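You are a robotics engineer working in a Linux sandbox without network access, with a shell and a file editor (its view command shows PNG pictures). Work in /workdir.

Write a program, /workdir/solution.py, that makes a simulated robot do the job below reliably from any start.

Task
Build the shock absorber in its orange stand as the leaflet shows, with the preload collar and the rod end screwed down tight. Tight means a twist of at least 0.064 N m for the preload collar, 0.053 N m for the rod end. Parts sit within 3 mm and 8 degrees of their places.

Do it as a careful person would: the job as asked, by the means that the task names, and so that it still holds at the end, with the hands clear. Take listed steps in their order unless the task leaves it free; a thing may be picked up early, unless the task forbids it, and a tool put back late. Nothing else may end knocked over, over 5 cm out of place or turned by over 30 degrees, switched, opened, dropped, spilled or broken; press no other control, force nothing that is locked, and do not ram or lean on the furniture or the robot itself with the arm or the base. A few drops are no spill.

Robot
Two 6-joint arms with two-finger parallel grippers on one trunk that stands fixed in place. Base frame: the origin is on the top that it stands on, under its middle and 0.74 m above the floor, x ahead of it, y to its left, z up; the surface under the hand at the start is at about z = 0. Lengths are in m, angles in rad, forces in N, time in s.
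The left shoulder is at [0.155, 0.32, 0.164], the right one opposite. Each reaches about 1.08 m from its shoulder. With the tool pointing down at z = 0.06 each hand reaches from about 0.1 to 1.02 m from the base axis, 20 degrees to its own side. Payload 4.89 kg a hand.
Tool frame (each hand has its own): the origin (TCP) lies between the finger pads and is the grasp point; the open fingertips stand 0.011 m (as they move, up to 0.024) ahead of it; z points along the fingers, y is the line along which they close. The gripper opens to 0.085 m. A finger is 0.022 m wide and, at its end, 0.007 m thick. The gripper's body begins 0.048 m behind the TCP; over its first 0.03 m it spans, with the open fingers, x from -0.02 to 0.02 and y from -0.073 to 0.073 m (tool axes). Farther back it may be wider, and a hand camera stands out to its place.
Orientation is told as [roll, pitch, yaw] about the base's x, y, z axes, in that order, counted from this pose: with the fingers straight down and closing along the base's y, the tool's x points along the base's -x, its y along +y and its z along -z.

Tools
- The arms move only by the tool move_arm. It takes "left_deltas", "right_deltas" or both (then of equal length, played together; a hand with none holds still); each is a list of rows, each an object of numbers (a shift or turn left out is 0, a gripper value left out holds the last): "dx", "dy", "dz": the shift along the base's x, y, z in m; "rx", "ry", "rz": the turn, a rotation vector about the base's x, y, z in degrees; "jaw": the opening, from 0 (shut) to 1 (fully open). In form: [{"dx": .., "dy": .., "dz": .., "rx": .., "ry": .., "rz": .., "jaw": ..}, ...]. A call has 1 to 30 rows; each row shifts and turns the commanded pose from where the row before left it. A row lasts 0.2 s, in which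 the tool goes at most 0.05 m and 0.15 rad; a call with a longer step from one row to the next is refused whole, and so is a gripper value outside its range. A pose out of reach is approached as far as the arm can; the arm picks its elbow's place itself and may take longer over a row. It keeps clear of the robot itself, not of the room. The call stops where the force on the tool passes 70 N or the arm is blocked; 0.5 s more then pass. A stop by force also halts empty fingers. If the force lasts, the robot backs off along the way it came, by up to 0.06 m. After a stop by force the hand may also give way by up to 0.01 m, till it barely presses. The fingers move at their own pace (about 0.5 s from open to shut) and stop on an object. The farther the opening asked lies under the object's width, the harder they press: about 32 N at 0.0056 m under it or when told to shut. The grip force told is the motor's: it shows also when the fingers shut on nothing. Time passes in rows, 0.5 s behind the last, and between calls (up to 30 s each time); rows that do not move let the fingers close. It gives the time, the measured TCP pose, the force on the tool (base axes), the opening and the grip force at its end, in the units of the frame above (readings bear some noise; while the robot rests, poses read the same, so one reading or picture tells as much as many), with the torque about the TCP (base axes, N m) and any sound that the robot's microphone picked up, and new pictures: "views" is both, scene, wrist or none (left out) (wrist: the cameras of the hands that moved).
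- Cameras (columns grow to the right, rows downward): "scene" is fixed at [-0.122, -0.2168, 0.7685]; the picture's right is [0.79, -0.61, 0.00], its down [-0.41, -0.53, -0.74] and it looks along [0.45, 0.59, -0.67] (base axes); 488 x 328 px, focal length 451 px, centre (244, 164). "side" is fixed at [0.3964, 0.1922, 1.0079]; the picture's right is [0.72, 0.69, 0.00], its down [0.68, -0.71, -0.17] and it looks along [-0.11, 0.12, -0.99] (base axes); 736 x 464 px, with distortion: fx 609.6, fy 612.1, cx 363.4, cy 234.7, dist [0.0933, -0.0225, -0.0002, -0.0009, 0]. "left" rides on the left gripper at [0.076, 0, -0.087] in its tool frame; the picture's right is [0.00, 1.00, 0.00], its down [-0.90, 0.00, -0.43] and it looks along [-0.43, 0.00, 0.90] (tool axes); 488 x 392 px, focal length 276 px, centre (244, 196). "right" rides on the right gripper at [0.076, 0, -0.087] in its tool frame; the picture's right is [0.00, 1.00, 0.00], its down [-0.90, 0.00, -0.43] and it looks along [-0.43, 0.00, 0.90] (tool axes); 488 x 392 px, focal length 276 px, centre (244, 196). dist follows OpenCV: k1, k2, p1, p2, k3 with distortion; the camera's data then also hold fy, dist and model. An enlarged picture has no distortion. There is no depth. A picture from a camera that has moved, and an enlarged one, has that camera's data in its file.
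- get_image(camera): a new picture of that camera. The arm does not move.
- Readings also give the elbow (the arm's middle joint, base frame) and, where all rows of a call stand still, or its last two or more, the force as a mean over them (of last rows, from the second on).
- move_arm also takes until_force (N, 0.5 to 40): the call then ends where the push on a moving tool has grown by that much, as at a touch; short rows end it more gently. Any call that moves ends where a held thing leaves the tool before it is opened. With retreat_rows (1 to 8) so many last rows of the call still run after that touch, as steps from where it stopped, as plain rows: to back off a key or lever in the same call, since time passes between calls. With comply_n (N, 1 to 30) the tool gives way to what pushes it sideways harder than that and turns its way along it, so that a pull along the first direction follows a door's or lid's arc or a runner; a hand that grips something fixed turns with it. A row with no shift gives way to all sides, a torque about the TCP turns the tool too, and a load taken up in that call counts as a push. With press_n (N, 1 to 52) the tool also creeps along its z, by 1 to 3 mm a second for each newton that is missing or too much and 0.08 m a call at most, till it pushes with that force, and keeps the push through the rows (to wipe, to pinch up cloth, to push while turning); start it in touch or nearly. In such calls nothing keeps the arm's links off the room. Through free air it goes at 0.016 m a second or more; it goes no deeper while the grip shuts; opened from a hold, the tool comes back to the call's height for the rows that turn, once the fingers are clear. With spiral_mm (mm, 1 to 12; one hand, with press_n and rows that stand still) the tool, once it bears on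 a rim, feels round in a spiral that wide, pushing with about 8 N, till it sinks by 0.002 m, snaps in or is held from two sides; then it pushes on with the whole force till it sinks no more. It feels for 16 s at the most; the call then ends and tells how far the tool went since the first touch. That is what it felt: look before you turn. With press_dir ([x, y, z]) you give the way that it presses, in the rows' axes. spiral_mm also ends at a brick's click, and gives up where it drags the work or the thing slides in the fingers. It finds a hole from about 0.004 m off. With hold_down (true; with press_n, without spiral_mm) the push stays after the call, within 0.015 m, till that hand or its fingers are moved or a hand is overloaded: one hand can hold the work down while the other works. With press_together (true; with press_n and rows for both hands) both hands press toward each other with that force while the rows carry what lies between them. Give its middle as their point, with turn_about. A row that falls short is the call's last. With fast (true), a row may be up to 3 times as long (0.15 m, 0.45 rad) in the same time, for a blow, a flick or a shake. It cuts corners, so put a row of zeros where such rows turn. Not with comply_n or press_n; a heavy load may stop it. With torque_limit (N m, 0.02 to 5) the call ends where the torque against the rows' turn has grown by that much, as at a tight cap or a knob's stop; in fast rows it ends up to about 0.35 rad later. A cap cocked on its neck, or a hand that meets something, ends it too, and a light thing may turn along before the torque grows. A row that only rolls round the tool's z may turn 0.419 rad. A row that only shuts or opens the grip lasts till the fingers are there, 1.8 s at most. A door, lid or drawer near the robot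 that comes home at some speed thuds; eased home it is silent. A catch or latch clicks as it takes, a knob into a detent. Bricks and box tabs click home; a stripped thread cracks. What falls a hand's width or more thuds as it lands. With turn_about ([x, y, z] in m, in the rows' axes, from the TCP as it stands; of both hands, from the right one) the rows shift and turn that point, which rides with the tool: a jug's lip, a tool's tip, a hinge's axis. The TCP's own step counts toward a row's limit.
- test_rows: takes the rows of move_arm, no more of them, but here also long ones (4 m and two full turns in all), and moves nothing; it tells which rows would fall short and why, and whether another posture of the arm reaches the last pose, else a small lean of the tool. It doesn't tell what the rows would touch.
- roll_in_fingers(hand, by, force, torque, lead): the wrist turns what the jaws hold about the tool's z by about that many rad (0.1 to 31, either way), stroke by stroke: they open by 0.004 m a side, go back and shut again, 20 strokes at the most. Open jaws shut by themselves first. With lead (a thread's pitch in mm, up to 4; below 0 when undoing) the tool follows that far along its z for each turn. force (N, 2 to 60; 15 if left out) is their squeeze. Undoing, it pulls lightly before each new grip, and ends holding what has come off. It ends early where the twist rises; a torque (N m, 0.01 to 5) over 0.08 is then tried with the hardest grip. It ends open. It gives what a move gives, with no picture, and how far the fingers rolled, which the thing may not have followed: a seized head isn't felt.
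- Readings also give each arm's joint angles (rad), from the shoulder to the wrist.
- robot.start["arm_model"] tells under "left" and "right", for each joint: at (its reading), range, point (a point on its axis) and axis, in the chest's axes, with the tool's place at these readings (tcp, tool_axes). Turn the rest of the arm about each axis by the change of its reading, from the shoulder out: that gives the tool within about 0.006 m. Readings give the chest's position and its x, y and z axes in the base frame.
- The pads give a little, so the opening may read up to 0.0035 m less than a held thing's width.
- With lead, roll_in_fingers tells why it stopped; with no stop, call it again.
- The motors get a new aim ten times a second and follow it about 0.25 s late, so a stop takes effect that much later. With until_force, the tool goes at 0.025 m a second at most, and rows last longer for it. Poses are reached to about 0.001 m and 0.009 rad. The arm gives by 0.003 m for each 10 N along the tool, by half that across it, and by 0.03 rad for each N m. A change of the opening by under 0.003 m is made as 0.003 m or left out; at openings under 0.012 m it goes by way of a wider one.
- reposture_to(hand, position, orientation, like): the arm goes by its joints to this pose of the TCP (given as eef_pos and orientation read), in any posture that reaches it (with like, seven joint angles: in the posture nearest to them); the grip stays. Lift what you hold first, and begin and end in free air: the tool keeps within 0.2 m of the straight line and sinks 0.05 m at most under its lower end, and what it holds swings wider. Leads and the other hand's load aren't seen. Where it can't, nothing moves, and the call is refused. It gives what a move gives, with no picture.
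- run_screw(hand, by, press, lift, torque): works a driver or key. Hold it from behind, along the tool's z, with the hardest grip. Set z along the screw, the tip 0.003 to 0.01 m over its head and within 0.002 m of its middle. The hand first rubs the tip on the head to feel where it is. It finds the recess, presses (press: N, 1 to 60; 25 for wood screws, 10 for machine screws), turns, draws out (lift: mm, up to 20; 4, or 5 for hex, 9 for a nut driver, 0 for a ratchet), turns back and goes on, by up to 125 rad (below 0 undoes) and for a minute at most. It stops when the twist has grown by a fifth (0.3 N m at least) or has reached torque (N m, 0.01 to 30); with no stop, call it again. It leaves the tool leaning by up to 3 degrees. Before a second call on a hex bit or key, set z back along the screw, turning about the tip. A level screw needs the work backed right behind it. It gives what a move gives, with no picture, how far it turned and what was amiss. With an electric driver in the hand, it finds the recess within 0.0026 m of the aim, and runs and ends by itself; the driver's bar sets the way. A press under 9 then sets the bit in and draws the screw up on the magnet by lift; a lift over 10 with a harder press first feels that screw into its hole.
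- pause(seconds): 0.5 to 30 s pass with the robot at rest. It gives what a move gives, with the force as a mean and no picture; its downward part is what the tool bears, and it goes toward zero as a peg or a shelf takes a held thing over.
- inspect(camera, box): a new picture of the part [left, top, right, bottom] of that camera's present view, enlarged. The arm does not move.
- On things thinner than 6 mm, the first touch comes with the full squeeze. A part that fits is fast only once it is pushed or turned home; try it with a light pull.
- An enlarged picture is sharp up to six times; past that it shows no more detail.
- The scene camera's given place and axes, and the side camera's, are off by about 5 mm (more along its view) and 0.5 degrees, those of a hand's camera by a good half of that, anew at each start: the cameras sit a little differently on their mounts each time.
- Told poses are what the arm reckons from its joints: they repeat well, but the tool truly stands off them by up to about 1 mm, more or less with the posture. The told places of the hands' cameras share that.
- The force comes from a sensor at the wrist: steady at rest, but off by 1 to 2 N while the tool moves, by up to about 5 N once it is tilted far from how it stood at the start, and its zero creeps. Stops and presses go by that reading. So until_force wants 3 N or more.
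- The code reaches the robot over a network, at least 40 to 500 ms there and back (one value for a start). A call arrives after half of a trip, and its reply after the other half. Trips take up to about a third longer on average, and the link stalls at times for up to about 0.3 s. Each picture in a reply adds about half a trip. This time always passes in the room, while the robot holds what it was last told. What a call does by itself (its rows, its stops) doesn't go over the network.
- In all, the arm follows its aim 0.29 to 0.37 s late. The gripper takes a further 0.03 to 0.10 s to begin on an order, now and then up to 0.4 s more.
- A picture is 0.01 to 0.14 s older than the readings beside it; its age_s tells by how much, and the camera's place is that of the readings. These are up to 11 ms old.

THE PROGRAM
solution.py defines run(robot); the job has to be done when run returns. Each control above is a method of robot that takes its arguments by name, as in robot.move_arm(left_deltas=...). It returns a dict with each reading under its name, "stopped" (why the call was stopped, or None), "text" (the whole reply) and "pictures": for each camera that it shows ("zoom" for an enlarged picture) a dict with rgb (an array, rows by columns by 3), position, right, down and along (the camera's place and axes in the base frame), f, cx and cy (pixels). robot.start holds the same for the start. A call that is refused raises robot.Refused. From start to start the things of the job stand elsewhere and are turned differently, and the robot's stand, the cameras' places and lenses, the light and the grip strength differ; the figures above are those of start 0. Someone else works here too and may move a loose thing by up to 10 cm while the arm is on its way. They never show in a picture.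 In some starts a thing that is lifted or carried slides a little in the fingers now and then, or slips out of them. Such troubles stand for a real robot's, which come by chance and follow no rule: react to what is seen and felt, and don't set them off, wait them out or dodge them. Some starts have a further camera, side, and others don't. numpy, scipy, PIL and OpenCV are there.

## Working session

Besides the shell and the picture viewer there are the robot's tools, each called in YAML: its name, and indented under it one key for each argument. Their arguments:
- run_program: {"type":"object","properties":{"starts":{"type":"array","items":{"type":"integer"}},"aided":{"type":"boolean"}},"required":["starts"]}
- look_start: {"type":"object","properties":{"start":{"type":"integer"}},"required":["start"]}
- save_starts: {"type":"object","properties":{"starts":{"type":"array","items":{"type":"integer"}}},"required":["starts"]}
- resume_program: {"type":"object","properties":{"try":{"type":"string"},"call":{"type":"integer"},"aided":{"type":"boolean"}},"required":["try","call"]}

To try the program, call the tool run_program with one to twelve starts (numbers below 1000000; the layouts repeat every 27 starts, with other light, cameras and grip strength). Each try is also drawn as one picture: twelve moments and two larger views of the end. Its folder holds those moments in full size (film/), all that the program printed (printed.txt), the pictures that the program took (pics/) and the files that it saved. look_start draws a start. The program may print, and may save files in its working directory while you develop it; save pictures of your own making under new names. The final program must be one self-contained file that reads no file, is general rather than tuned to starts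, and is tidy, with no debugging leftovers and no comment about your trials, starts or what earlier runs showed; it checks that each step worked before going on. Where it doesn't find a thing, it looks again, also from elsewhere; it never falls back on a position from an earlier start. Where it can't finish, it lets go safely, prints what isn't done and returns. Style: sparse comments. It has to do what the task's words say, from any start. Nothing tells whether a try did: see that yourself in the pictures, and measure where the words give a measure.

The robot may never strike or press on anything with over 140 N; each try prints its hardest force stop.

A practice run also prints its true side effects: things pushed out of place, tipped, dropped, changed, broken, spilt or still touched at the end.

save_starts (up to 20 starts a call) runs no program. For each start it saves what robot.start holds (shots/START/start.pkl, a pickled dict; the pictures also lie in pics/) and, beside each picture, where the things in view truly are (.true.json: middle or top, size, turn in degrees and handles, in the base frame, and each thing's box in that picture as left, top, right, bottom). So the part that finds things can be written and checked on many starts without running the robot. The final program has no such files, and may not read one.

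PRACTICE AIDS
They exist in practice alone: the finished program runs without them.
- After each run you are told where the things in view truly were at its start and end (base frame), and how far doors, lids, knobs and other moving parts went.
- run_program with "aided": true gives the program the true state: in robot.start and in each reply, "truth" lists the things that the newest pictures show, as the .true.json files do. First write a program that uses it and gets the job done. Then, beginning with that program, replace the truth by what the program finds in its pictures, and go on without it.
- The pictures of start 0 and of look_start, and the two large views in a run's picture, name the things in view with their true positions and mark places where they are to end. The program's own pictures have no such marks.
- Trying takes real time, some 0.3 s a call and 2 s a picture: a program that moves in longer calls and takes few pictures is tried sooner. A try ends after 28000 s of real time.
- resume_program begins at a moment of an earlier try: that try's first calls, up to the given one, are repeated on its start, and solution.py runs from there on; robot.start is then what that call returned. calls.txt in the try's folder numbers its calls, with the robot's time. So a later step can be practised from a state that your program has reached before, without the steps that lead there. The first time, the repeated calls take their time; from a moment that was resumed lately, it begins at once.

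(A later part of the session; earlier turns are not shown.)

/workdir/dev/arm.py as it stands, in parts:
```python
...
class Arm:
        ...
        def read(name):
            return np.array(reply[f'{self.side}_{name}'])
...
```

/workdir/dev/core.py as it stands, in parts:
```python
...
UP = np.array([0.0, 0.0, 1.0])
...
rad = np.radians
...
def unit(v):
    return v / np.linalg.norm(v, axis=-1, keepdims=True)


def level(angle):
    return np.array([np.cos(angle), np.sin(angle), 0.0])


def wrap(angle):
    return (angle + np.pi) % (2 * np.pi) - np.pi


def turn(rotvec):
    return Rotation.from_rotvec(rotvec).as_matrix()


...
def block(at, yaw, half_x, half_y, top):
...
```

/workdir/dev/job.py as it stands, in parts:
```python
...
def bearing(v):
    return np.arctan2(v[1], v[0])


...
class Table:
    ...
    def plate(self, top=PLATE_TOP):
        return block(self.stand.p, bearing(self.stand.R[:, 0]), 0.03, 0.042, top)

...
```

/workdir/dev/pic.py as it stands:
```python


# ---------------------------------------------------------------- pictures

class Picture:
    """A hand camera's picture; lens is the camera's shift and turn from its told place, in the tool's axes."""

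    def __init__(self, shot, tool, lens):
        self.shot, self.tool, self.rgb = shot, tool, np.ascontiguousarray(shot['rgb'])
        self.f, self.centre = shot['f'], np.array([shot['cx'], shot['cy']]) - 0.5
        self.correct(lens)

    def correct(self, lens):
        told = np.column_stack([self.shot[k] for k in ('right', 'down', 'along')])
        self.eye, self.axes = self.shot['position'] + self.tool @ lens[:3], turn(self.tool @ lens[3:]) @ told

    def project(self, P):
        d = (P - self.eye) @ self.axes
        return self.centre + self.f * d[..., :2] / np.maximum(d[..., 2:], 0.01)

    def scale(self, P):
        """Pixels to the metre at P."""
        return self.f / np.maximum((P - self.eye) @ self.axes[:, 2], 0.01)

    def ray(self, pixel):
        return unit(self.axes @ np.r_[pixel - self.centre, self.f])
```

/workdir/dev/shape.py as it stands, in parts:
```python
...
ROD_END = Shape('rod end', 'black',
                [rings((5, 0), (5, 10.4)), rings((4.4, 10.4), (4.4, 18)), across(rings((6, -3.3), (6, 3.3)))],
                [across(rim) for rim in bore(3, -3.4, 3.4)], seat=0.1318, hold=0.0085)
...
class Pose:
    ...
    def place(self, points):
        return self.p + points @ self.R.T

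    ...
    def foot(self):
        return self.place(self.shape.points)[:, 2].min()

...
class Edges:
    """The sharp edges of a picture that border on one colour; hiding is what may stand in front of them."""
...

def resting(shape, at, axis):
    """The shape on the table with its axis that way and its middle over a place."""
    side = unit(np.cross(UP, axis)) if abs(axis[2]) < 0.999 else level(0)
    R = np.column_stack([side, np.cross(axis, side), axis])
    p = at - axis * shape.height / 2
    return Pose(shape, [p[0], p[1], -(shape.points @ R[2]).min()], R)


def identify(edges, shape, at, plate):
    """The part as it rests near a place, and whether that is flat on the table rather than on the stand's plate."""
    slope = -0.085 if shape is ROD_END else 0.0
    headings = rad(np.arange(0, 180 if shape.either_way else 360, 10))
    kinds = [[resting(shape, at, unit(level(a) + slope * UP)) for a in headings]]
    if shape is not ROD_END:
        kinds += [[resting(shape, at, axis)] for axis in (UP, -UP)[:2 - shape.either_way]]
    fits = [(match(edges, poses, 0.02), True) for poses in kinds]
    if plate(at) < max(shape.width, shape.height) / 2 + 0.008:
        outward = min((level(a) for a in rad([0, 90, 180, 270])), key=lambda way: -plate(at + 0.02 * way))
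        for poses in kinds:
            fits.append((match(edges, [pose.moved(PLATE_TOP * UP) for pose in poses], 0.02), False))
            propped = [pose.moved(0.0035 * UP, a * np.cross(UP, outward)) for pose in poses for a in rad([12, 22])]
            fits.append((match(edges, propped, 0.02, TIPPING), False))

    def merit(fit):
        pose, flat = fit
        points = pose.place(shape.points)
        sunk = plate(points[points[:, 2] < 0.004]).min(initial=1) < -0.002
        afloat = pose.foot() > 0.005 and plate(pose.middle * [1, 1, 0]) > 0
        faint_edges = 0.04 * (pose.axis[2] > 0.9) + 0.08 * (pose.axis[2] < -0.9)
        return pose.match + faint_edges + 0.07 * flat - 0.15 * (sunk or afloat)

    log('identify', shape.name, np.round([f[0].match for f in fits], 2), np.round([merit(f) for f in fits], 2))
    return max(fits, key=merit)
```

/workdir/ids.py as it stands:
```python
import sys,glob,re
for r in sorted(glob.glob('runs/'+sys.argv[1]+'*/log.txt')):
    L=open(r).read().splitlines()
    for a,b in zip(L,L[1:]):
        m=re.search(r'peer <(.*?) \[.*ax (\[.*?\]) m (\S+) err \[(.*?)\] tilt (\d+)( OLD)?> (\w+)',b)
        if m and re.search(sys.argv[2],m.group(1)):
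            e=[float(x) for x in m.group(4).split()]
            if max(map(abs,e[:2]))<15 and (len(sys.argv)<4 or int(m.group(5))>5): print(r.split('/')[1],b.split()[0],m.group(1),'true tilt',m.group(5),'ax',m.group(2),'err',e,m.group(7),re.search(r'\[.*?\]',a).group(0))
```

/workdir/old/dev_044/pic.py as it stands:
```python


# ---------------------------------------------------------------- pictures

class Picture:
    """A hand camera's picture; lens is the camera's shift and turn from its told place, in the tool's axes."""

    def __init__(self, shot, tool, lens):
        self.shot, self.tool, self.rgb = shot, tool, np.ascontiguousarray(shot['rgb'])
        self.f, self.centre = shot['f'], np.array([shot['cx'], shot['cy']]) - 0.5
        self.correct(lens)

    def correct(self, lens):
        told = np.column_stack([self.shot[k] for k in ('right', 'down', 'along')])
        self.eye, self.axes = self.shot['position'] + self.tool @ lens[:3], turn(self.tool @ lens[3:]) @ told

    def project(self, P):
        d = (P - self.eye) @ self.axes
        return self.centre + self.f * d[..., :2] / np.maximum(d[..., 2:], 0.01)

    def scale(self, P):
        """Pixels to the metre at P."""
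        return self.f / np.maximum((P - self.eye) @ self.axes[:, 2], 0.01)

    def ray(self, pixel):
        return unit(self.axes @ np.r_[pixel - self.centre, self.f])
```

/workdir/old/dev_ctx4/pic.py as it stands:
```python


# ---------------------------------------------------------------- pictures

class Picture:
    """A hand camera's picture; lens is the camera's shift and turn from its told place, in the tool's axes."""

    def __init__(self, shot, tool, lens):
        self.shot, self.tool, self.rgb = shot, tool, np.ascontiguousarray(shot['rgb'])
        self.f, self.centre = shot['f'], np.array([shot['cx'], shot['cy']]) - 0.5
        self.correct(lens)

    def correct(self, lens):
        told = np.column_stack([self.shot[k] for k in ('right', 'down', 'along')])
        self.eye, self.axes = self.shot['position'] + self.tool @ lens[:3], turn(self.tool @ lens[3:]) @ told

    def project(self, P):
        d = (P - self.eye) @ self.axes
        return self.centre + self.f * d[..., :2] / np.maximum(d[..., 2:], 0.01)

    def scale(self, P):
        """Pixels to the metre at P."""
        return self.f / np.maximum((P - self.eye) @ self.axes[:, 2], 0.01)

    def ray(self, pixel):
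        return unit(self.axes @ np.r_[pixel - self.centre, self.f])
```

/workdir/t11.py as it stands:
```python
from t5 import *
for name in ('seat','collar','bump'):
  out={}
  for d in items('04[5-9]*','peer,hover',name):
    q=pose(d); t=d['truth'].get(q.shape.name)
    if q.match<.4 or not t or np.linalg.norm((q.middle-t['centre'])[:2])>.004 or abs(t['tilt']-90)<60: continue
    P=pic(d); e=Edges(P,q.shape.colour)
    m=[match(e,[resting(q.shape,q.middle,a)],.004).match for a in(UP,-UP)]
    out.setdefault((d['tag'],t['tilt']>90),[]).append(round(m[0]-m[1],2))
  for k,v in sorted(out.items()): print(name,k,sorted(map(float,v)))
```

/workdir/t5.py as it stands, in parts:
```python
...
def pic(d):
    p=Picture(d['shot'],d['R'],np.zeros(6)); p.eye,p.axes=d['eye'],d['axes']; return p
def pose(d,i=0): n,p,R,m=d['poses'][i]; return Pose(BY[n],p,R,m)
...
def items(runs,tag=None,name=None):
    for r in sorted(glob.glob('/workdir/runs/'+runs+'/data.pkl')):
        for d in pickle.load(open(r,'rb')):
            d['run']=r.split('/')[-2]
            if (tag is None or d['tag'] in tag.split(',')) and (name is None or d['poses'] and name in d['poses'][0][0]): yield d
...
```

run_program:
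  starts: [30,41,44,47]
  aided: true

```text
start 30: the program ran to its end; ended at 1560 s after 908 calls; force stops 0; side effects: none; picture: runs/048_start30/film.png
truly, at the start (base frame, m): short spring middle [0.374, 0.23, 0.009], turned -121.0 degrees; spring coupler middle [0.452, 0.263, 0.007], turned 108.0 degrees; bump stop middle [0.271, 0.219, 0.007], turned 48.0 degrees; long spring middle [0.186, 0.126, 0.023], turned -132.0 degrees; spring seat middle [0.415, 0.083, 0.006], turned 102.0 degrees; preload collar middle [0.297, 0.474, 0.006], turned -66.0 degrees; rod end middle [0.256, 0.35, 0.005], turned 48.0 degrees; peg stand middle [0.36, 0.08, 0.009], turned -90.0 degrees; shock body middle [0.3, 0.27, 0.075], turned -90.0 degrees; skate bearing middle [0.276, -0.138, 0.017], turned -90.0 degrees; gearbox cover middle [0.375, -0.178, 0.016], turned -87.0 degrees; skate bearing middle [0.276, -0.18, 0.017], turned -90.0 degrees; skate bearing middle [0.234, -0.18, 0.017], turned -90.0 degrees; bearing rack middle [0.255, -0.18, 0.009], turned -90.0 degrees; skate bearing middle [0.276, -0.222, 0.017], turned -90.0 degrees; skate bearing middle [0.234, -0.222, 0.017], turned -90.0 degrees
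truly, at the end (base frame, m): short spring middle [0.3, 0.27, 0.058], turned -169.0 degrees; spring coupler middle [0.3, 0.27, 0.07], turned 120.0 degrees; bump stop middle [0.3, 0.27, 0.099], turned -82.0 degrees; long spring middle [0.3, 0.27, 0.096], turned 161.0 degrees; spring seat middle [0.3, 0.27, 0.121], turned -5.0 degrees; preload collar middle [0.3, 0.27, 0.046], turned 174.0 degrees; rod end middle [0.3, 0.27, 0.141], turned -90.0 degrees
The shock absorber is built.
calls 908 t 1560.4 cpu 47

start 41: the program ran to its end; ended at 1613 s after 948 calls; force stops 0; side effects: none; picture: runs/048_start41/film.png
truly, at the start (base frame, m): short spring middle [0.402, -0.402, 0.009], turned 79.0 degrees; spring coupler middle [0.356, -0.1, 0.007], turned 110.0 degrees; bump stop middle [0.263, -0.165, 0.007], turned -80.0 degrees; long spring middle [0.101, -0.186, 0.023], turned -158.0 degrees; spring seat middle [0.343, 0.091, 0.006], turned 137.0 degrees; preload collar middle [0.158, -0.031, 0.006], turned -155.0 degrees; rod end middle [0.241, -0.132, 0.005], turned 86.0 degrees; gearbox cover middle [0.375, -0.578, 0.016], turned -87.0 degrees; shock body middle [0.3, -0.13, 0.075], turned -90.0 degrees; leaflet middle [0.569, -0.139, 0.133], turned -106.0 degrees; skate bearing middle [0.276, -0.538, 0.017], turned -90.0 degrees; skate bearing middle [0.276, -0.58, 0.017], turned -90.0 degrees; skate bearing middle [0.276, -0.622, 0.017], turned -90.0 degrees; skate bearing middle [0.234, -0.538, 0.017], turned -90.0 degrees; peg stand middle [0.36, -0.32, 0.009], turned -90.0 degrees; bearing rack middle [0.255, -0.58, 0.009], turned -90.0 degrees
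truly, at the end (base frame, m): short spring middle [0.3, -0.13, 0.058], turned -131.0 degrees; spring coupler middle [0.3, -0.13, 0.07], turned 101.0 degrees; bump stop middle [0.3, -0.13, 0.099], turned 113.0 degrees; long spring middle [0.301, -0.13, 0.096], turned -157.0 degrees; spring seat middle [0.3, -0.13, 0.122], turned -73.0 degrees; preload collar middle [0.3, -0.13, 0.047], turned 84.0 degrees; rod end middle [0.3, -0.13, 0.145], turned 149.0 degrees
preload collar: it slipped out of the fingers
preload collar: it did not come tight
short spring: it slipped out of the fingers
rod end: it slipped out of the fingers
rod end: the fingers did not close on its eye
rod end: the fingers did not close on its eye
rod end: the fingers did not close on its eye
rod end: the fingers did not close on its eye
rod end: the fingers did not close on its eye
rod end: the fingers did not close on its eye
rod end: the fingers did not close on its eye
rod end: the fingers did not close on its eye
rod end: the fingers did not close on its eye
rod end: the fingers did not close on its eye
rod end: the fingers did not close on its eye
rod end: the fingers did not close on its eye
rod end: the fingers did not close on its eye
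rod end: the fingers did not close on its eye
rod end: the fingers did not close on its eye
rod end: the fingers did not close on its eye
rod end: the fingers did not close on its eye
rod end: the fingers did not close on its eye
rod end: the fingers did not close on its eye
rod end: the fingers did not close on its eye
rod end: the fingers did not close on its eye
rod end: the fingers did not close on its eye
Not done, gave up on the rod end. Still to fit: rod end.
calls 948 t 1613.0 cpu 50

start 44: the program ran to its end; ended at 1460 s after 782 calls; force stops 0; side effects: none; picture: runs/048_start44/film.png
truly, at the start (base frame, m): short spring middle [0.108, 0.139, 0.009], turned -93.0 degrees; spring coupler middle [0.355, 0.477, 0.007], turned 9.0 degrees; bump stop middle [0.29, 0.344, 0.007], turned -129.0 degrees; long spring middle [0.238, 0.379, 0.023], turned -126.0 degrees; spring seat middle [0.28, 0.195, 0.006], turned -103.0 degrees; preload collar middle [0.354, 0.348, 0.006], turned 24.0 degrees; rod end middle [0.201, 0.105, 0.005], turned 149.0 degrees; leaflet middle [0.547, 0.45, 0.133], turned -91.0 degrees; peg stand middle [0.31, 0.13, 0.009], turned -90.0 degrees; gearbox cover middle [0.325, -0.128, 0.016], turned -87.0 degrees; shock body middle [0.25, 0.32, 0.075], turned -90.0 degrees; bearing rack middle [0.205, -0.13, 0.009], turned -90.0 degrees
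truly, at the end (base frame, m): short spring middle [0.25, 0.32, 0.058], turned -178.0 degrees; spring coupler middle [0.25, 0.32, 0.07], turned 34.0 degrees; bump stop middle [0.25, 0.32, 0.099], turned 11.0 degrees; long spring middle [0.25, 0.32, 0.096], turned -153.0 degrees; spring seat middle [0.25, 0.32, 0.121], turned 115.0 degrees; preload collar middle [0.25, 0.32, 0.046], turned -48.0 degrees; rod end middle [0.25, 0.32, 0.141], turned 91.0 degrees
spring seat: it slipped out of the fingers
spring seat: the fingers cannot get round it
spring seat: the fingers cannot get round it
spring seat: the fingers came down on something
The shock absorber is built.
calls 782 t 1459.8 cpu 67

start 47: the program ran to its end; ended at 847 s after 474 calls; force stops 0; side effects: none; picture: runs/048_start47/film.png
truly, at the start (base frame, m): short spring middle [0.206, 0.444, 0.009], turned 43.0 degrees; spring coupler middle [0.291, 0.389, 0.007], turned 24.0 degrees; bump stop middle [0.234, 0.388, 0.007], turned -69.0 degrees; long spring middle [0.394, 0.417, 0.023], turned -71.0 degrees; spring seat middle [0.324, 0.204, 0.006], turned -118.0 degrees; preload collar middle [0.359, 0.295, 0.006], turned 113.0 degrees; rod end middle [0.259, 0.071, 0.005], turned -125.0 degrees; leaflet middle [0.548, 0.412, 0.133], turned -90.0 degrees; shock body middle [0.25, 0.32, 0.075], turned -90.0 degrees; peg stand middle [0.31, 0.13, 0.009], turned -90.0 degrees; gearbox cover middle [0.325, -0.128, 0.016], turned -87.0 degrees; skate bearing middle [0.226, -0.088, 0.017], turned -90.0 degrees; skate bearing middle [0.226, -0.13, 0.017], turned -90.0 degrees; skate bearing middle [0.184, -0.088, 0.017], turned -90.0 degrees; skate bearing middle [0.184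, -0.13, 0.017], turned -90.0 degrees; bearing rack middle [0.205, -0.13, 0.009], turned -90.0 degrees
truly, at the end (base frame, m): short spring middle [0.25, 0.32, 0.058], turned 18.0 degrees; spring coupler middle [0.25, 0.32, 0.07], turned 11.0 degrees; bump stop middle [0.68, 0.019, 0.006], turned 51.0 degrees; long spring middle [0.394, 0.417, 0.023], turned -71.0 degrees; spring seat middle [0.324, 0.204, 0.006], turned -118.0 degrees; preload collar middle [0.25, 0.32, 0.047], turned 165.0 degrees; rod end middle [0.259, 0.071, 0.005], turned -125.0 degrees
bump stop: it slipped out of the fingers
bump stop: it slipped out of the fingers
bump stop: it slipped out of the fingers
bump stop: it was not found
bump stop: it was not found
Not done, gave up on the bump stop. Still to fit: bump stop, long spring, spring seat, rod end.
calls 474 t 846.8 cpu 33
```

```bash
cd /workdir; python3 t11.py | grep True; python3 ids.py 048 'collar|seat|bump' x | cut -c5-150; echo; grep -A14 "peer <rod" runs/048_start41/log.txt | grep -v "ORACLE\|identify" | cut -c1-200 | head -50; grep -E "collar [0-9]|TROUBLE" runs/048_start41/log.txt | cut -c1-100| head -40
```

```text
seat ('hover', True) [-0.06, -0.06, -0.0, 0.01]
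seat ('peer', True) [-0.03, -0.03, -0.01, -0.0]
collar ('hover', True) [-0.04, -0.04, -0.01, 0.0, 0.02]
collar ('peer', True) [-0.11, -0.08, -0.07, -0.03, -0.01]
bump ('hover', True) [-0.42, -0.41, -0.38, -0.35]
bump ('peer', True) [-0.35, -0.33, -0.3, -0.3]
start30 66 preload collar true tilt 90 ax [ 0.77  0.64 -0.  ] err [0.8, 0.5, -0.2] True [0.59 0.36 0.33]
start30 91 preload collar true tilt 180 ax [ 0.  0. -1.] err [0.8, -0.3, 0.3] True [0.41 0.54 0.61]
start30 110 preload collar true tilt 90 ax [0.49 0.87 0.  ] err [1.2, 1.0, -0.2] True [0.61 0.37 0.35]
start30 341 bump stop true tilt 90 ax [ 0.95 -0.31 -0.  ] err [1.4, -0.5, 0.5] True [0.82 0.38 0.48]
start30 360 bump stop true tilt 180 ax [ 0.  0. -1.] err [1.3, 0.2, -0.5] True [0.47 0.44 0.79]
start30 379 bump stop true tilt 90 ax [ 0.78 -0.63  0.  ] err [1.1, 0.1, 0.5] True [0.78 0.3  0.4 ]
start30 707 spring seat true tilt 90 ax [ 0.51 -0.86 -0.  ] err [0.3, -0.1, 0.2] True [0.71 0.32 0.29]
start30 727 spring seat true tilt 180 ax [ 0.  0. -1.] err [0.1, -0.3, 0.0] True [0.38 0.72 0.75]
start30 746 spring seat true tilt 90 ax [-0.94 -0.35  0.  ] err [0.0, -0.2, 0.2] True [0.66 0.39 0.32]
start41 68 preload collar true tilt 90 ax [ 0.13 -0.99 -0.  ] err [-0.4, 0.3, -0.2] True [0.52 0.43 0.29]
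start41 107 preload collar true tilt 90 ax [ 0.15  0.99 -0.  ] err [-0.0, -0.5, -0.2] True [0.51 0.33 0.32]
start41 126 preload collar true tilt 180 ax [ 0.  0. -1.] err [-0.4, -0.9, 0.3] True [0.39 0.52 0.55]
start41 145 preload collar true tilt 90 ax [-0.18 -0.98  0.  ] err [-0.2, -0.4, -0.2] True [0.62 0.37 0.34]
start41 393 bump stop true tilt 90 ax [-0.93 -0.36 -0.  ] err [0.0, 1.0, 0.5] True [0.73 0.35 0.47]
start41 412 bump stop true tilt 180 ax [ 0.  0. -1.] err [0.5, 0.8, -0.5] True [0.44 0.43 0.73]
start41 432 bump stop true tilt 180 ax [ 0.  0. -1.] err [-0.6, -0.2, -0.5] True [0.46 0.44 0.74]
start41 453 bump stop true tilt 90 ax [ 0.67 -0.75  0.  ] err [0.6, 0.5, 0.5] True [0.77 0.38 0.39]
start41 567 spring seat true tilt 90 ax [ 0.18  0.98 -0.  ] err [0.5, -0.9, 0.2] True [0.64 0.34 0.31]
start41 591 spring seat true tilt 180 ax [ 0.  0. -1.] err [-0.8, -0.2, 0.0] True [0.39 0.73 0.76]
start44 62 preload collar true tilt 90 ax [ 0.75  0.66 -0.  ] err [0.7, 0.5, -0.2] True [0.62 0.37 0.35]
start44 86 preload collar true tilt 180 ax [ 0.  0. -1.] err [-0.3, 0.1, 0.3] True [0.45 0.57 0.58]
start44 106 preload collar true tilt 90 ax [0.17 0.98 0.  ] err [-0.1, 1.5, -0.2] True [0.63 0.41 0.41]
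start44 340 bump stop true tilt 90 ax [ 0.15  0.99 -0.  ] err [0.2, -0.1, 0.5] True [0.78 0.26 0.3 ]
start44 384 bump stop true tilt 90 ax [ 0.52  0.85 -0.  ] err [-0.5, 1.0, 0.5] True [0.8  0.35 0.41]
start44 407 bump stop true tilt 180 ax [ 0.  0. -1.] err [-0.5, 0.3, -0.5] True [0.42 0.42 0.77]
start44 426 bump stop true tilt 90 ax [0.51 0.86 0.  ] err [0.0, 0.8, 0.5] True [0.76 0.34 0.39]
start44 634 spring seat true tilt 180 ax [ 0.  0. -1.] err [-0.3, 0.6, 0.0] True [0.37 0.82 0.82]
start47 62 preload collar true tilt 90 ax [ 0.93 -0.37 -0.  ] err [0.2, -0.8, -0.2] True [0.53 0.41 0.35]
start47 81 preload collar true tilt 180 ax [ 0.  0. -1.] err [-0.3, -0.3, -0.7] True [0.39 0.5  0.58]
start47 102 preload collar true tilt 90 ax [-0.94  0.35  0.  ] err [-0.9, 0.5, -0.2] True [0.63 0.39 0.39]
start47 313 bump stop true tilt 90 ax [ 0.58  0.81 -0.  ] err [0.2, -0.6, 0.5] True [0.78 0.39 0.3 ]
start47 333 bump stop true tilt 90 ax [ 0.48  0.88 -0.  ] err [-0.1, 0.2, 0.5] True [0.83 0.31 0.29]
start47 348 bump stop true tilt 90 ax [ 0.46  0.89 -0.  ] err [0.3, -0.8, 0.5] True [0.73 0.33 0.41]

637  1188 peer <rod end [ 241.1 -131.7    4.8] ax [ 0.99 -0.08 -0.08] m 0.48 err [ 0.1  0.3 -0.2] tilt 95> True 
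639  1196 grasp left True [175.3771 -12.    ] (0, 0) -12.000000000000002
640  1196 hover <rod end [ 239.7 -132.1    4.8] ax [ 0.99 -0.06 -0.08] m 0.62 err [-1.3 -0.1 -0.2] tilt 95> 
645  1204 grip 0.012 23.6 [0.0005 0.0001 0.0002]
648  1207 STOP stopped in row 4 (left hand): the held thing left the tool; the commanded pose is now the measured one
648  1207 TROUBLE it slipped out of the fingers
654  1211 peer <rod end [ 260.8 -133.3    4.8] ax [ 0.12 -0.99 -0.08] m 0.28 err [ 35.8 -79.3  -1.2] tilt 86> True 
658  1215 peer <rod end [224.6 -54.    4.8] ax [-0.38  0.92 -0.08] m 0.42 err [-0.4  0.  -1.2] tilt 86> True 
660  1222 grasp left True [292.5811  47.    ] (0, 0) None
661  1222 hover <rod end [225.1 -54.4   4.8] ax [-0.4   0.91 -0.08] m 0.43 err [ 0.1 -0.4 -1.2] tilt 86> 
666  1230 grip 0.0099 24.1 [ 0.     -0.0005 -0.0004]
669  1238 rod end heading 0.41000000000000014 147.7078915200693
671  1240 held <rod end [ 299.9 -130.   156.4] ax [0. 0. 1.] m 0.43 err [ 0.9 -1.  -0.6] tilt 9>  <rod end [ 299.9 -130.   157.2] ax [0. 0. 1.] m 0.43 err [ 0.9 -1.   0.2] tilt 9>
674  1245 lowered True [-0.0021 -0.0034  0.    ] 0.13429947573561862 0.1318
675  1245 held <rod end [ 297.7 -134.2  147.9] ax [0. 0. 1.] m 0.43 err [ 1.7 -1.2 -1.1] tilt 9>  <rod end [ 297.7 -134.2  147.9] ax [0. 0. 1.] m 0.43 err [ 1.7 -1.2 -1.1] tilt 9>
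675  1245 foot 0.13429947573561862 0.13470000000000001
679  1251 lowered True [-0.  0.  0.] 0.13261950988775706 0.1318
680  1251 held <rod end [ 299.3 -129.7  146.2] ax [-0. -0.  1.] m 0.43 err [ 0.3 -0.7 -0.8] tilt 7>  <rod end [ 299.3 -129.7  146.3] ax [-0. -0.  1.] m 0.43 err [ 0.3 -0.7 -0.7] tilt 7>
680  1251 foot 0.13261950988775706 0.13470000000000001
685  1256 stack <rod end [ 299.6 -130.2  145.3] ax [0. 0. 1.] m 0.70 err [-0.4 -0.2  0.3] tilt 0>  -0.00014776224635215662
692  1268 TROUBLE the fingers did not close on its eye
697  1274 stack <rod end [ 299.7 -130.3  144.8] ax [0. 0. 1.] m 0.65 err [-0.3 -0.3 -0.2] tilt 0>  -0.000696427684707901
 77   126 TROUBLE it slipped out of the fingers
193   329 collar 0.49 True 175.0 23.8
197   343 collar 0.99 False 180.0 23.2
201   357 collar 1.49 False 180.0 23.1
205   372 collar 1.98 True 180.0 23.7
209   386 collar 2.47 True 174.0 23.5
213   401 collar 2.97 True 180.0 23.7
217   416 collar 3.46 True 178.0 23.9
221   431 collar 3.94 True 174.0 22.9
225   445 collar 4.38 True 155.0 22.7
229   460 collar 4.79 True 151.0 22.7
233   474 collar 5.22 True 153.0 22.9
237   484 collar 5.28 True 21.0 23.4
241   494 collar 5.65 True 135.0 23.2
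245   508 collar 6.08 True 153.0 23.4
247   514 TROUBLE it did not come tight
259   542 collar 4.42 True 150.0 22.6
263   556 collar 4.85 True 156.0 23.4
267   566 collar 4.9 True 17.0 22.3
271   572 collar 4.95 True 18.0 23.0
293   608 TROUBLE it slipped out of the fingers
648  1207 TROUBLE it slipped out of the fingers
692  1268 TROUBLE the fingers did not close on its eye
704  1284 TROUBLE the fingers did not close on its eye
716  1300 TROUBLE the fingers did not close on its eye
728  1316 TROUBLE the fingers did not close on its eye
740  1332 TROUBLE the fingers did not close on its eye
752  1348 TROUBLE the fingers did not close on its eye
764  1364 TROUBLE the fingers did not close on its eye
776  1380 TROUBLE the fingers did not close on its eye
788  1396 TROUBLE the fingers did not close on its eye
800  1412 TROUBLE the fingers did not close on its eye
812  1428 TROUBLE the fingers did not close on its eye
824  1444 TROUBLE the fingers did not close on its eye
836  1460 TROUBLE the fingers did not close on its eye
848  1477 TROUBLE the fingers did not close on its eye
860  1493 TROUBLE the fingers did not close on its eye
872  1509 TROUBLE the fingers did not close on its eye
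884  1525 TROUBLE the fingers did not close on its eye
896  1541 TROUBLE the fingers did not close on its eye
```

```bash
cd /workdir; grep -A300 "peer <bump" runs/048_start47/log.txt | grep -v "ORACLE\|identify" | cut -c1-180 | head -60
```

```text
289   559 peer <bump stop [234.  387.7   6.5] ax [-0. -0. -1.] m 0.78 err [ 0.  -0.3 -0.5] tilt 0> True 
294   575 grasp left True [-150.   52.] (0, 0) -37.99999999999999
295   575 hover <bump stop [237.  385.2   6.5] ax [ 0.  0. -1.] m 0.46 err [ 3.  -2.8 -0.5] tilt 0> 
300   585 grip 0.012 15.2 [ 0.0007 -0.0003 -0.0001]
303   596 set down [0.1464 0.282  0.    ] [-120.  -38.] [0.5032 0.8642 0.0074] 0.007326824708002316
313   615 peer <bump stop [145.2 277.4   6.5] ax [ 0.58  0.81 -0.  ] m 0.78 err [ 0.2 -0.6  0.5] tilt 90> True 
316   619 grasp right True [234.1972   0.    ] (0, 0) 0.0
317   619 hover <bump stop [145.7 278.    6.5] ax [0.47 0.88 0.  ] m 0.47 err [ 0.7 -0.   0.5] tilt 90> 
322   628 grip 0.0115 12.4 [ 0.0001  0.0003 -0.0001]
325   632 set down [0.1348 0.2232 0.    ] [-120.    0.] [0.4988 0.8667 0.004 ] 0.001061039299434196
333   642 peer <bump stop [135.9 225.2   6.5] ax [ 0.48  0.88 -0.  ] m 0.83 err [-0.1  0.2  0.5] tilt 90> True 
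335   646 grasp right True [241.1107  38.    ] (0, 0) -42.0
336   646 hover <bump stop [135.6 225.    6.5] ax [0.47 0.88 0.  ] m 0.60 err [-0.4  0.   0.5] tilt 90> 
341   656 grip 0.0112 14.8 [ 0.0002  0.0005 -0.0001]
342   657 STOP stopped in row 4 (right hand): the held thing left the tool; the commanded pose is now the measured one
342   657 TROUBLE it slipped out of the fingers
348   665 peer <bump stop [137.3 228.2   6.5] ax [ 0.46  0.89 -0.  ] m 0.73 err [ 0.3 -0.8  0.5] tilt 90> True 
350   671 grasp right True [242.7812   0.    ] (0, 0) 0.0
351   671 hover <bump stop [138.2 229.6   6.5] ax [0.34 0.94 0.  ] m 0.48 err [1.2 0.6 0.5] tilt 90> 
356   680 grip 0.0125 15.5 [ 0.     -0.0002  0.001 ]
359   684 set down [0.1464 0.282  0.    ] [-120.    0.] [0.4976 0.8674 0.    ] 0.0
360   685 STOP stopped in row 4 (right hand): the held thing left the tool; the commanded pose is now the measured one
360   685 TROUBLE it slipped out of the fingers
367   694 peer <bump stop [159.4 228.3   6.5] ax [ 0.  0. -1.] m 0.01 err [-10.6 -45.7  -0.5] tilt 0> True 
371   698 peer <bump stop [169.  274.1   6.5] ax [-0. -0. -1.] m 0.80 err [-1.   0.1 -0.5] tilt 0> True 
374   708 grasp right True [140.  52.] (0, 0) -37.99999999999999
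375   708 hover <bump stop [170.5 273.2   6.5] ax [ 0.  0. -1.] m 0.58 err [ 0.5 -0.8 -0.5] tilt 0> 
380   717 grip 0.0115 15.3 [-0.0001 -0.0002  0.0004]
383   723 SOUND ['heard: thud']
383   723 STOP stopped in row 19 (right hand): the held thing left the tool; the commanded pose is now the measured one
383   723 TROUBLE it slipped out of the fingers
389   729 peer <bump stop [179.7 295.1   6.5] ax [ 0.  0. -1.] m 0.02 err [-500.3  276.1    0.5] tilt 90> True 
425   775 TROUBLE it was not found
429   782 stack <bump stop [250.9 321.1 127.8] ax [0. 0. 1.] m 0.02 err [-429.1  302.1  121.8] tilt 90>  0.029282994659597744
458   816 peer <bump stop [ 172.1 -123.     6.5] ax [ 0.  0. -1.] m 0.03 err [-507.9 -142.     0.5] tilt 90> True 
470   836 TROUBLE it was not found
```

```bash
cd /workdir; awk '$1>395 && $1<700' runs/048_start30/log.txt | grep -v "ORACLE\|identify\|hover\|grip" | cut -c1-150 | head -40; echo; grep -A200 "peer <spring seat" runs/048_start44/log.txt | grep -v "ORACLE\|hover" | cut -c1-190 | head -36; cat > t12.py <<'E'
from t5 import *
print([ (round(np.degrees(wrap(2*(bearing(pose(d).R[:,0])-rad(d['truth']['rod end']['yaw'])))/2),1)) for d in items('04[5-8]*','stack','rod end') if pose(d).match>.4])
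E
python3 t12.py | sed 's/np.float64//g'
```

```text
398   690 peer <bump stop [274.9 122.9   6.5] ax [0. 0. 1.] m 0.81 err [ 0.9 -0.1 -0.5] tilt 0> True 
400   697 grasp right True [-70.   38.6] (0, 0) None
411   714 held <bump stop [301.2 269.9 149.6] ax [0.01 0.01 1.  ] m 0.63 err [ 1.2 -0.1 -4.4] tilt 2>  <bump stop [300.8 269.5 153.3] ax [0. 0. 1.] m 
414   723 lowered True [0. 0. 0.] 0.0876563943014673 0.092
419   730 stack <bump stop [301.  270.1 100.2] ax [0. 0. 1.] m 0.58 err [1.  0.1 1.2] tilt 0>  0.0016550275736432335
424   735 peer <long spring [187.  125.8  23. ] ax [0. 0. 1.] m 0.60 err [ 1.  -0.2  0. ] tilt 0> True 
426   737 grasp right True [-160.    38.6] (0, 0) None
437   754 held <long spring [301.2 269.7 170.4] ax [ 0. -0.  1.] m 0.58 err [ 0.2 -0.3  0.4] tilt 0>  <long spring [300.6 269.8 170. ] ax [ 0. -0.  1.
441   765 lowered True [0. 0. 0.] 0.07344579238199286 0.073
446   771 stack <long spring [300.7 270.   95.6] ax [0. 0. 1.] m 0.43 err [ 0.7 -0.  -0.4] tilt 0>  -0.0003592001529805072
451   775 peer <spring seat [414.7  83.    6. ] ax [-0. -0. -1.] m 0.88 err [-0.3 -0.   0. ] tilt 0> True 
454   784 grasp right True [-80.  52.] (0, 0) -37.99999999999999
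463   799 set down [0.3755 0.1407 0.    ] [-100.  -38.] [0.1749 0.9846 0.0014] 0.0
472   810 peer <spring seat [379.9 161.5   6. ] ax [-0. -0. -1.] m 0.84 err [ 0.9  0.5 -0. ] tilt 0> True 
474   814 grasp right True [160.  52.] (0, 0) -37.99999999999999
483   829 set down [0.446  0.1485 0.    ] [160. -38.] [ 0.9403 -0.3403  0.0054] 0.0
491   838 peer <spring seat [463.5 140.2   6. ] ax [-0. -0. -1.] m 0.88 err [ 0.5  0.2 -0. ] tilt 0> True 
494   850 grasp right True [-20.  52.] (0, 0) -37.99999999999999
503   864 set down [0.4414 0.2193 0.    ] [-40. -38.] [-0.768   0.6404  0.0014] 0.0
511   874 peer <spring seat [427.1 232.7   6. ] ax [-0. -0. -1.] m 0.85 err [ 0.1  0.7 -0. ] tilt 0> True 
514   883 grasp right True [140.  52.] (0, 0) -37.99999999999999
523   897 set down [0.4105 0.2706 0.    ] [120. -38.] [ 0.4989 -0.8666  0.0034] 0.0
531   906 peer <spring seat [426.  249.9   6. ] ax [-0. -0. -1.] m 0.83 err [ 1.  -0.1  0. ] tilt 0> True 
533   912 grasp right True [140.  52.] (0, 0) -37.99999999999999
542   926 set down [0.3848 0.1999 0.    ] [ 80. -38.] [-0.1724 -0.985   0.0034] 0.0
551   937 peer <spring seat [378.2 180.    6. ] ax [-0. -0. -1.] m 0.87 err [ 0.2 -1.  -0. ] tilt 0> True 
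553   942 grasp right True [170.  52.] (0, 0) -37.99999999999999
562   957 set down [0.4039 0.233  0.    ] [-140.  -38.] [0.7668 0.6418 0.0054] 0.0
570   967 peer <spring seat [419.5 247.9   6. ] ax [-0. -0. -1.] m 0.79 err [ 1.5 -0.1 -0. ] tilt 0> True 
572   972 grasp right True [70. 52.] (0, 0) -37.99999999999999
581   987 set down [0.4154 0.1742 0.    ] [ 80. -38.] [-0.1712 -0.9852  0.0054] 0.0005273807699023823
589   996 peer <spring seat [411.6 158.    6. ] ax [-0. -0. -1.] m 0.82 err [ 0.6 -0.   0. ] tilt 0> True 
591  1003 grasp right True [-90.  52.] (0, 0) -37.99999999999999
600  1017 set down [0.3555 0.1754 0.    ] [-100.  -38.] [0.1761 0.9844 0.0004] 0.0
609  1028 peer <spring seat [357.3 199.6   6. ] ax [-0. -0. -1.] m 0.84 err [ 1.3  0.6 -0. ] tilt 0> True 
611  1032 grasp right True [150.  52.] (0, 0) -37.99999999999999
620  1047 set down [0.4154 0.1742 0.    ] [100. -38.] [ 0.1773 -0.9842  0.0014] 0.0004358171578703815
629  1057 peer <spring seat [424.2 152.5   6. ] ax [-0. -0. -1.] m 0.84 err [ 0.2 -0.5 -0. ] tilt 0> True 
631  1064 grasp right True [-80.  52.] (0, 0) -37.99999999999999
640  1078 set down [0.3848 0.1999 0.    ] [-100.  -38.] [0.1736 0.9848 0.0014] 0.0

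523   969 peer <spring seat [279.7 195.8   6. ] ax [-0. -0. -1.] m 0.86 err [-0.3  0.8 -0. ] tilt 0> True 
525   975 grasp right True [-10.  52.] (0, 0) -37.99999999999999
531   984 grip 0.0284 21.8 [0.0002 0.0005 0.0001]
534   991 set down [0.2233 0.1728 0.    ] [  0. -38.] [-1.     -0.     -0.0006] 9.520459937160247e-06
543  1002 identify spring seat [0.38 0.79 0.56] [0.45 0.9  0.71]
543  1002 peer <spring seat [202.  175.2   6. ] ax [-0. -0. -1.] m 0.79 err [-1.   0.2 -0. ] tilt 0> True 
545  1008 grasp right True [-180.   52.] (0, 0) -37.99999999999999
551  1017 grip 0.0281 21.9 [-0.0002 -0.0003 -0.0003]
554  1024 set down [0.1943 0.2252 0.    ] [-180.  -38.] [ 1.      0.     -0.0016] 0.0002300980775016108
555  1025 STOP stopped in row 4 (right hand): the held thing left the tool; the commanded pose is now the measured one
555  1025 TROUBLE it slipped out of the fingers
562  1032 identify spring seat [0.24 0.12 0.1 ] [0.31 0.23 0.25]
562  1032 peer <spring seat [223.1 159.9  14.2] ax [ 0.2  -0.98  0.  ] m 0.24 err [ 145.1 -117.1    8.2] tilt 180> True 
566  1035 identify spring seat [0.35 0.22 0.22] [0.42 0.33 0.37]
566  1035 peer <spring seat [203.1 101.4  14.2] ax [-0.14  0.99  0.  ] m 0.35 err [ 125.1 -175.6    8.2] tilt 180> True 
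570  1039 identify spring seat [0.32 0.18 0.2  0.31 0.45 0.24 0.19 0.18 0.18] [0.24 0.14 0.2  0.16 0.3  0.13 0.08 0.11 0.11]
570  1039 peer <spring seat [221.3 318.5  17.7] ax [0.93 0.08 0.36] m 0.45 err [143.3  41.5  11.7] tilt 180> False 
570  1039 TROUBLE the fingers cannot get round it
576  1054 identify spring seat [0.35 0.21 0.23] [0.42 0.32 0.38]
576  1054 peer <spring seat [203.2 101.2  14.2] ax [-0.16  0.99  0.  ] m 0.35 err [ 125.2 -175.8    8.2] tilt 180> True 
580  1058 identify spring seat [0.31 0.21 0.2  0.31 0.46 0.22 0.23 0.19 0.2 ] [0.23 0.17 0.2  0.16 0.31 0.26 0.12 0.12 0.13]
580  1058 peer <spring seat [221.2 318.2  17.7] ax [0.93 0.08 0.36] m 0.46 err [143.2  41.2  11.7] tilt 180> False 
580  1058 TROUBLE the fingers cannot get round it
586  1073 identify spring seat [0.36 0.24 0.23] [0.43 0.35 0.38]
586  1073 peer <spring seat [203.4 101.3  14.2] ax [-0.16  0.99  0.  ] m 0.36 err [ 125.4 -175.7    8.2] tilt 180> True 
590  1077 identify spring seat [0.28 0.21 0.21 0.29 0.46 0.23 0.19 0.21 0.15] [0.2  0.17 0.21 0.14 0.31 0.27 0.04 0.14 0.  ]
590  1077 peer <spring seat [221.3 313.7  17.7] ax [0.93 0.06 0.36] m 0.46 err [143.3  36.7  11.7] tilt 180> False 
593  1087 grasp right True [20. 38.] (-0.006, 0) 38.0
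598  1094 TROUBLE the fingers came down on something
605  1105 identify spring seat [0.33 0.28 0.25] [0.4  0.39 0.4 ]
605  1105 peer <spring seat [200.  105.3   6. ] ax [ 0.  0. -1.] m 0.25 err [ 122.  -171.7    0. ] tilt 180> True 
610  1114 identify spring seat [0.31 0.25 0.2  0.31 0.46 0.24 0.22 0.21 0.18] [0.23 0.36 0.2  0.16 0.31 0.13 0.11 0.14 0.11]
610  1114 peer <spring seat [205.5 322.2   6. ] ax [0. 0. 1.] m 0.25 err [127.5  45.2   0. ] tilt 180> True 
614  1119 identify spring seat [0.26 0.15 0.17] [0.33 0.26 0.32]
614  1119 peer <spring seat [304.  144.9  14.2] ax [ 0.06 -1.    0.  ] m 0.26 err [ 226.  -132.1    8.2] tilt 180> True 
618  1122 identify spring seat [0.36 0.1  0.09] [0.43 0.21 0.24]
[(-0.2), (0.0), (-0.2), (-0.1), (1.1), (0.3), (0.6), (0.4), (0.2), (-0.7), (-0.1), (0.6), (0.4), (0.5), (-0.6), (0.5), (0.9), (-0.1), (0.5), (0.3), (1.1), (0.6), (-0.5), (0.5), (-0.3), (0.2), (0.1), (-0.7), (0.5), (-0.1), (-1.1), (-1.0), (-8.2), (0.8), (-0.2), (1.4), (0.3), (-1.1), (0.0), (10.7), (9.8), (10.2), (10.1), (9.8), (9.6), (9.9), (10.3), (10.7), (10.3), (9.5), (10.4), (10.3), (9.8), (9.9), (9.5), (10.7), (9.4), (9.5), (10.1), (10.5), (0.5), (-0.2)]
```

```bash
cd /workdir; python3 - <<'E'
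def sub(f,a,b):
    s=open(f).read(); assert s.count(a)==1,(f,a,s.count(a))
    open(f,'w').write(s.replace(a,b))
S='dev/shape.py'; J='dev/job.py'
sub(S,'''def resting(shape, at, axis):
    """The shape on the table with its axis that way and its middle over a place."""
    side = unit(np.cross(UP, axis)) if abs(axis[2]) < 0.999 else level(0)
    R = np.column_stack([side, np.cross(axis, side), axis])
''','''def resting(shape, at, axis, roll=0.0):
    """The shape on the table with its axis that way and its middle over a place."""
    side = unit(np.cross(UP, axis)) if abs(axis[2]) < 0.999 else level(0)
    R = np.column_stack([side, np.cross(axis, side), axis]) @ turn(roll * UP)
''')
sub(S,'''    slope = -0.085 if shape is ROD_END else 0.0
    headings = rad(np.arange(0, 180 if shape.either_way else 360, 10))
    kinds = [[resting(shape, at, unit(level(a) + slope * UP)) for a in headings]]
    if shape is not ROD_END:
        kinds += [[resting(shape, at, axis)] for axis in (UP, -UP)[:2 - shape.either_way]]
''','''    headings = rad(np.arange(0, 180 if shape.either_way else 360, 10))
    if shape is ROD_END:  # the eye lies flat or on its edge
        kinds = [[resting(shape, at, unit(level(a) + slope * UP), roll) for a in headings]
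                 for slope, roll in ((-0.085, 0), (0.06, np.pi / 2))]
    else:
        kinds = [[resting(shape, at, level(a)) for a in headings]]
        kinds += [[resting(shape, at, axis)] for axis in (UP, -UP)[:2 - shape.either_way]]
''')
sub(S,'''    def merit(fit):
        pose, flat = fit
        points = pose.place(shape.points)
        sunk = plate(points[points[:, 2] < 0.004]).min(initial=1) < -0.002
        afloat = pose.foot() > 0.005 and plate(pose.middle * [1, 1, 0]) > 0
        faint_edges = 0.04 * (pose.axis[2] > 0.9) + 0.08 * (pose.axis[2] < -0.9)
        return pose.match + faint_edges + 0.07 * flat - 0.15 * (sunk or afloat)

    log('identify', shape.name, np.round([f[0].match for f in fits], 2), np.round([merit(f) for f in fits], 2))
    return max(fits, key=merit)''','''    for pose, _ in fits:
        points = pose.place(shape.points)
        sunk = plate(points[points[:, 2] < 0.004]).min(initial=1) < -0.002
        afloat = pose.foot() > 0.005 and plate(pose.middle * [1, 1, 0]) > 0
        pose.match -= 0.15 * (sunk or afloat)

    def merit(fit):
        pose, flat = fit
        return pose.match + 0.07 * flat + 0.04 * (pose.axis[2] > 0.9) + 0.08 * (pose.axis[2] < -0.9)

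    log('identify', shape.name, np.round([f[0].match for f in fits], 2), np.round([merit(f) for f in fits], 2))
    return max(fits, key=merit)''')
E
cat > t13.py <<'E'
from t5 import *
import collections
out=collections.defaultdict(list)
from multiprocessing import Pool
def f(d):
    q=pose(d); t=d['truth'].get(q.shape.name); P=pic(d); e=Edges(P,q.shape.colour)
    sb=d['truth']['shock body']['centre']; plate=block(np.array(sb),0,.03,.042,.006)
    global log
    got=[]
    def log(tag,n,a,b): got.append(a)
    part,flat=identify(e,q.shape,q.middle*[1,1,0],plate)
    ok=t is not None and np.linalg.norm((part.middle-t['centre'])[:2])<.012
    return q.shape.name,ok,t and t['tilt'],part.match,got[0],d['run'],d['n'],flat
if __name__=='__main__':
  D=list(items(sys.argv[1],'peer',sys.argv[2] or None))
  R=Pool(8).map(f,D)
  for n,ok,tilt,m,a,run,k,flat in R:
    out[n,ok,(tilt if n=='rod end' else 'lying' if 45<tilt<135 else 'up') if ok else 0].append('%.2f'%m+('(%.2f)'%(a[0]-a[1]) if n=='rod end' and ok else '')+('' if flat else '*'))
  for k,v in sorted(out.items(),key=str): print(k,' '.join(sorted(v)))
E
nproc; time python3 t13.py '04[5-8]*' ''
```

```text
2multiprocessing.pool.RemoteTraceback: 
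"""
Traceback (most recent call last):
  File "/workdir/t13.py", line 13, in f
    return q.shape.name,ok,t and t['tilt'],part.match,got[0],d['run'],d['n'],flat
                                                      ~~~^^^
IndexError: list index out of range
"""

The above exception was the direct cause of the following exception:

Traceback (most recent call last):
  File "/workdir/t13.py", line 16, in <module>
    R=Pool(8).map(f,D)
IndexError: list index out of range

real	0m6.755s
user	0m11.670s
sys	0m0.959s
```

```bash
cd /workdir && ls && wc -l dev/*.py && cat fin.sh && cat mk.sh
```

```text
__pycache__
dev
dv.py
feas.py
fin.sh
ids.py
last.sh
lay.py
m.png
m2.png
mk.sh
mont.py
off.py
off2.py
off3.py
off4.py
off5.py
off6.py
old
pics
rs.py
runs
shots
solution.py
start0
summ.py
summ.txt
t1.py
t10.py
t11.py
t12.py
t13.py
t2.py
t3.py
t4.py
t5.py
t6.py
t7.py
t8.py
t9.py
   115 dev/arm.py
    60 dev/c1.py
   104 dev/chart.py
   310 dev/core.py
    23 dev/e1.py
    20 dev/e10.py
    26 dev/e11.py
    17 dev/e12.py
    11 dev/e13.py
    37 dev/e14.py
    39 dev/e15.py
    42 dev/e16.py
    42 dev/e17.py
    13 dev/e18.py
     8 dev/e19.py
    28 dev/e2.py
    28 dev/e20.py
     7 dev/e21.py
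    13 dev/e22.py
     3 dev/e23.py
    14 dev/e24.py
    12 dev/e25.py
    22 dev/e3.py
    25 dev/e4.py
    32 dev/e5.py
    11 dev/e6.py
    20 dev/e7.py
     7 dev/e8.py
    20 dev/e9.py
    42 dev/hook.py
   746 dev/job.py
   128 dev/kin0.py
    27 dev/meas.py
    26 dev/pic.py
   261 dev/shape.py
    26 dev/tri.py
    75 dev/xarm.py
    72 dev/xw.py
  2512 total
#!/bin/bash
cd /workdir/dev; cat core.py pic.py chart.py shape.py arm.py job.py | grep -vE '^\s*log\(' > ../solution.py; cd ..; python3 -m py_compile solution.py; python3 -m pyflakes solution.py 2>/dev/null; grep -n "log(" solution.py | grep -v np.log; awk 'length>120{print FILENAME": "FNR": "length}' solution.py; wc solution.py
#!/bin/bash
cd /workdir/dev; cat core.py pic.py chart.py shape.py arm.py job.py hook.py "$@" > ../solution.py; python3 -m py_compile ../solution.py; python3 -m pyflakes ../solution.py 2>/dev/null
```

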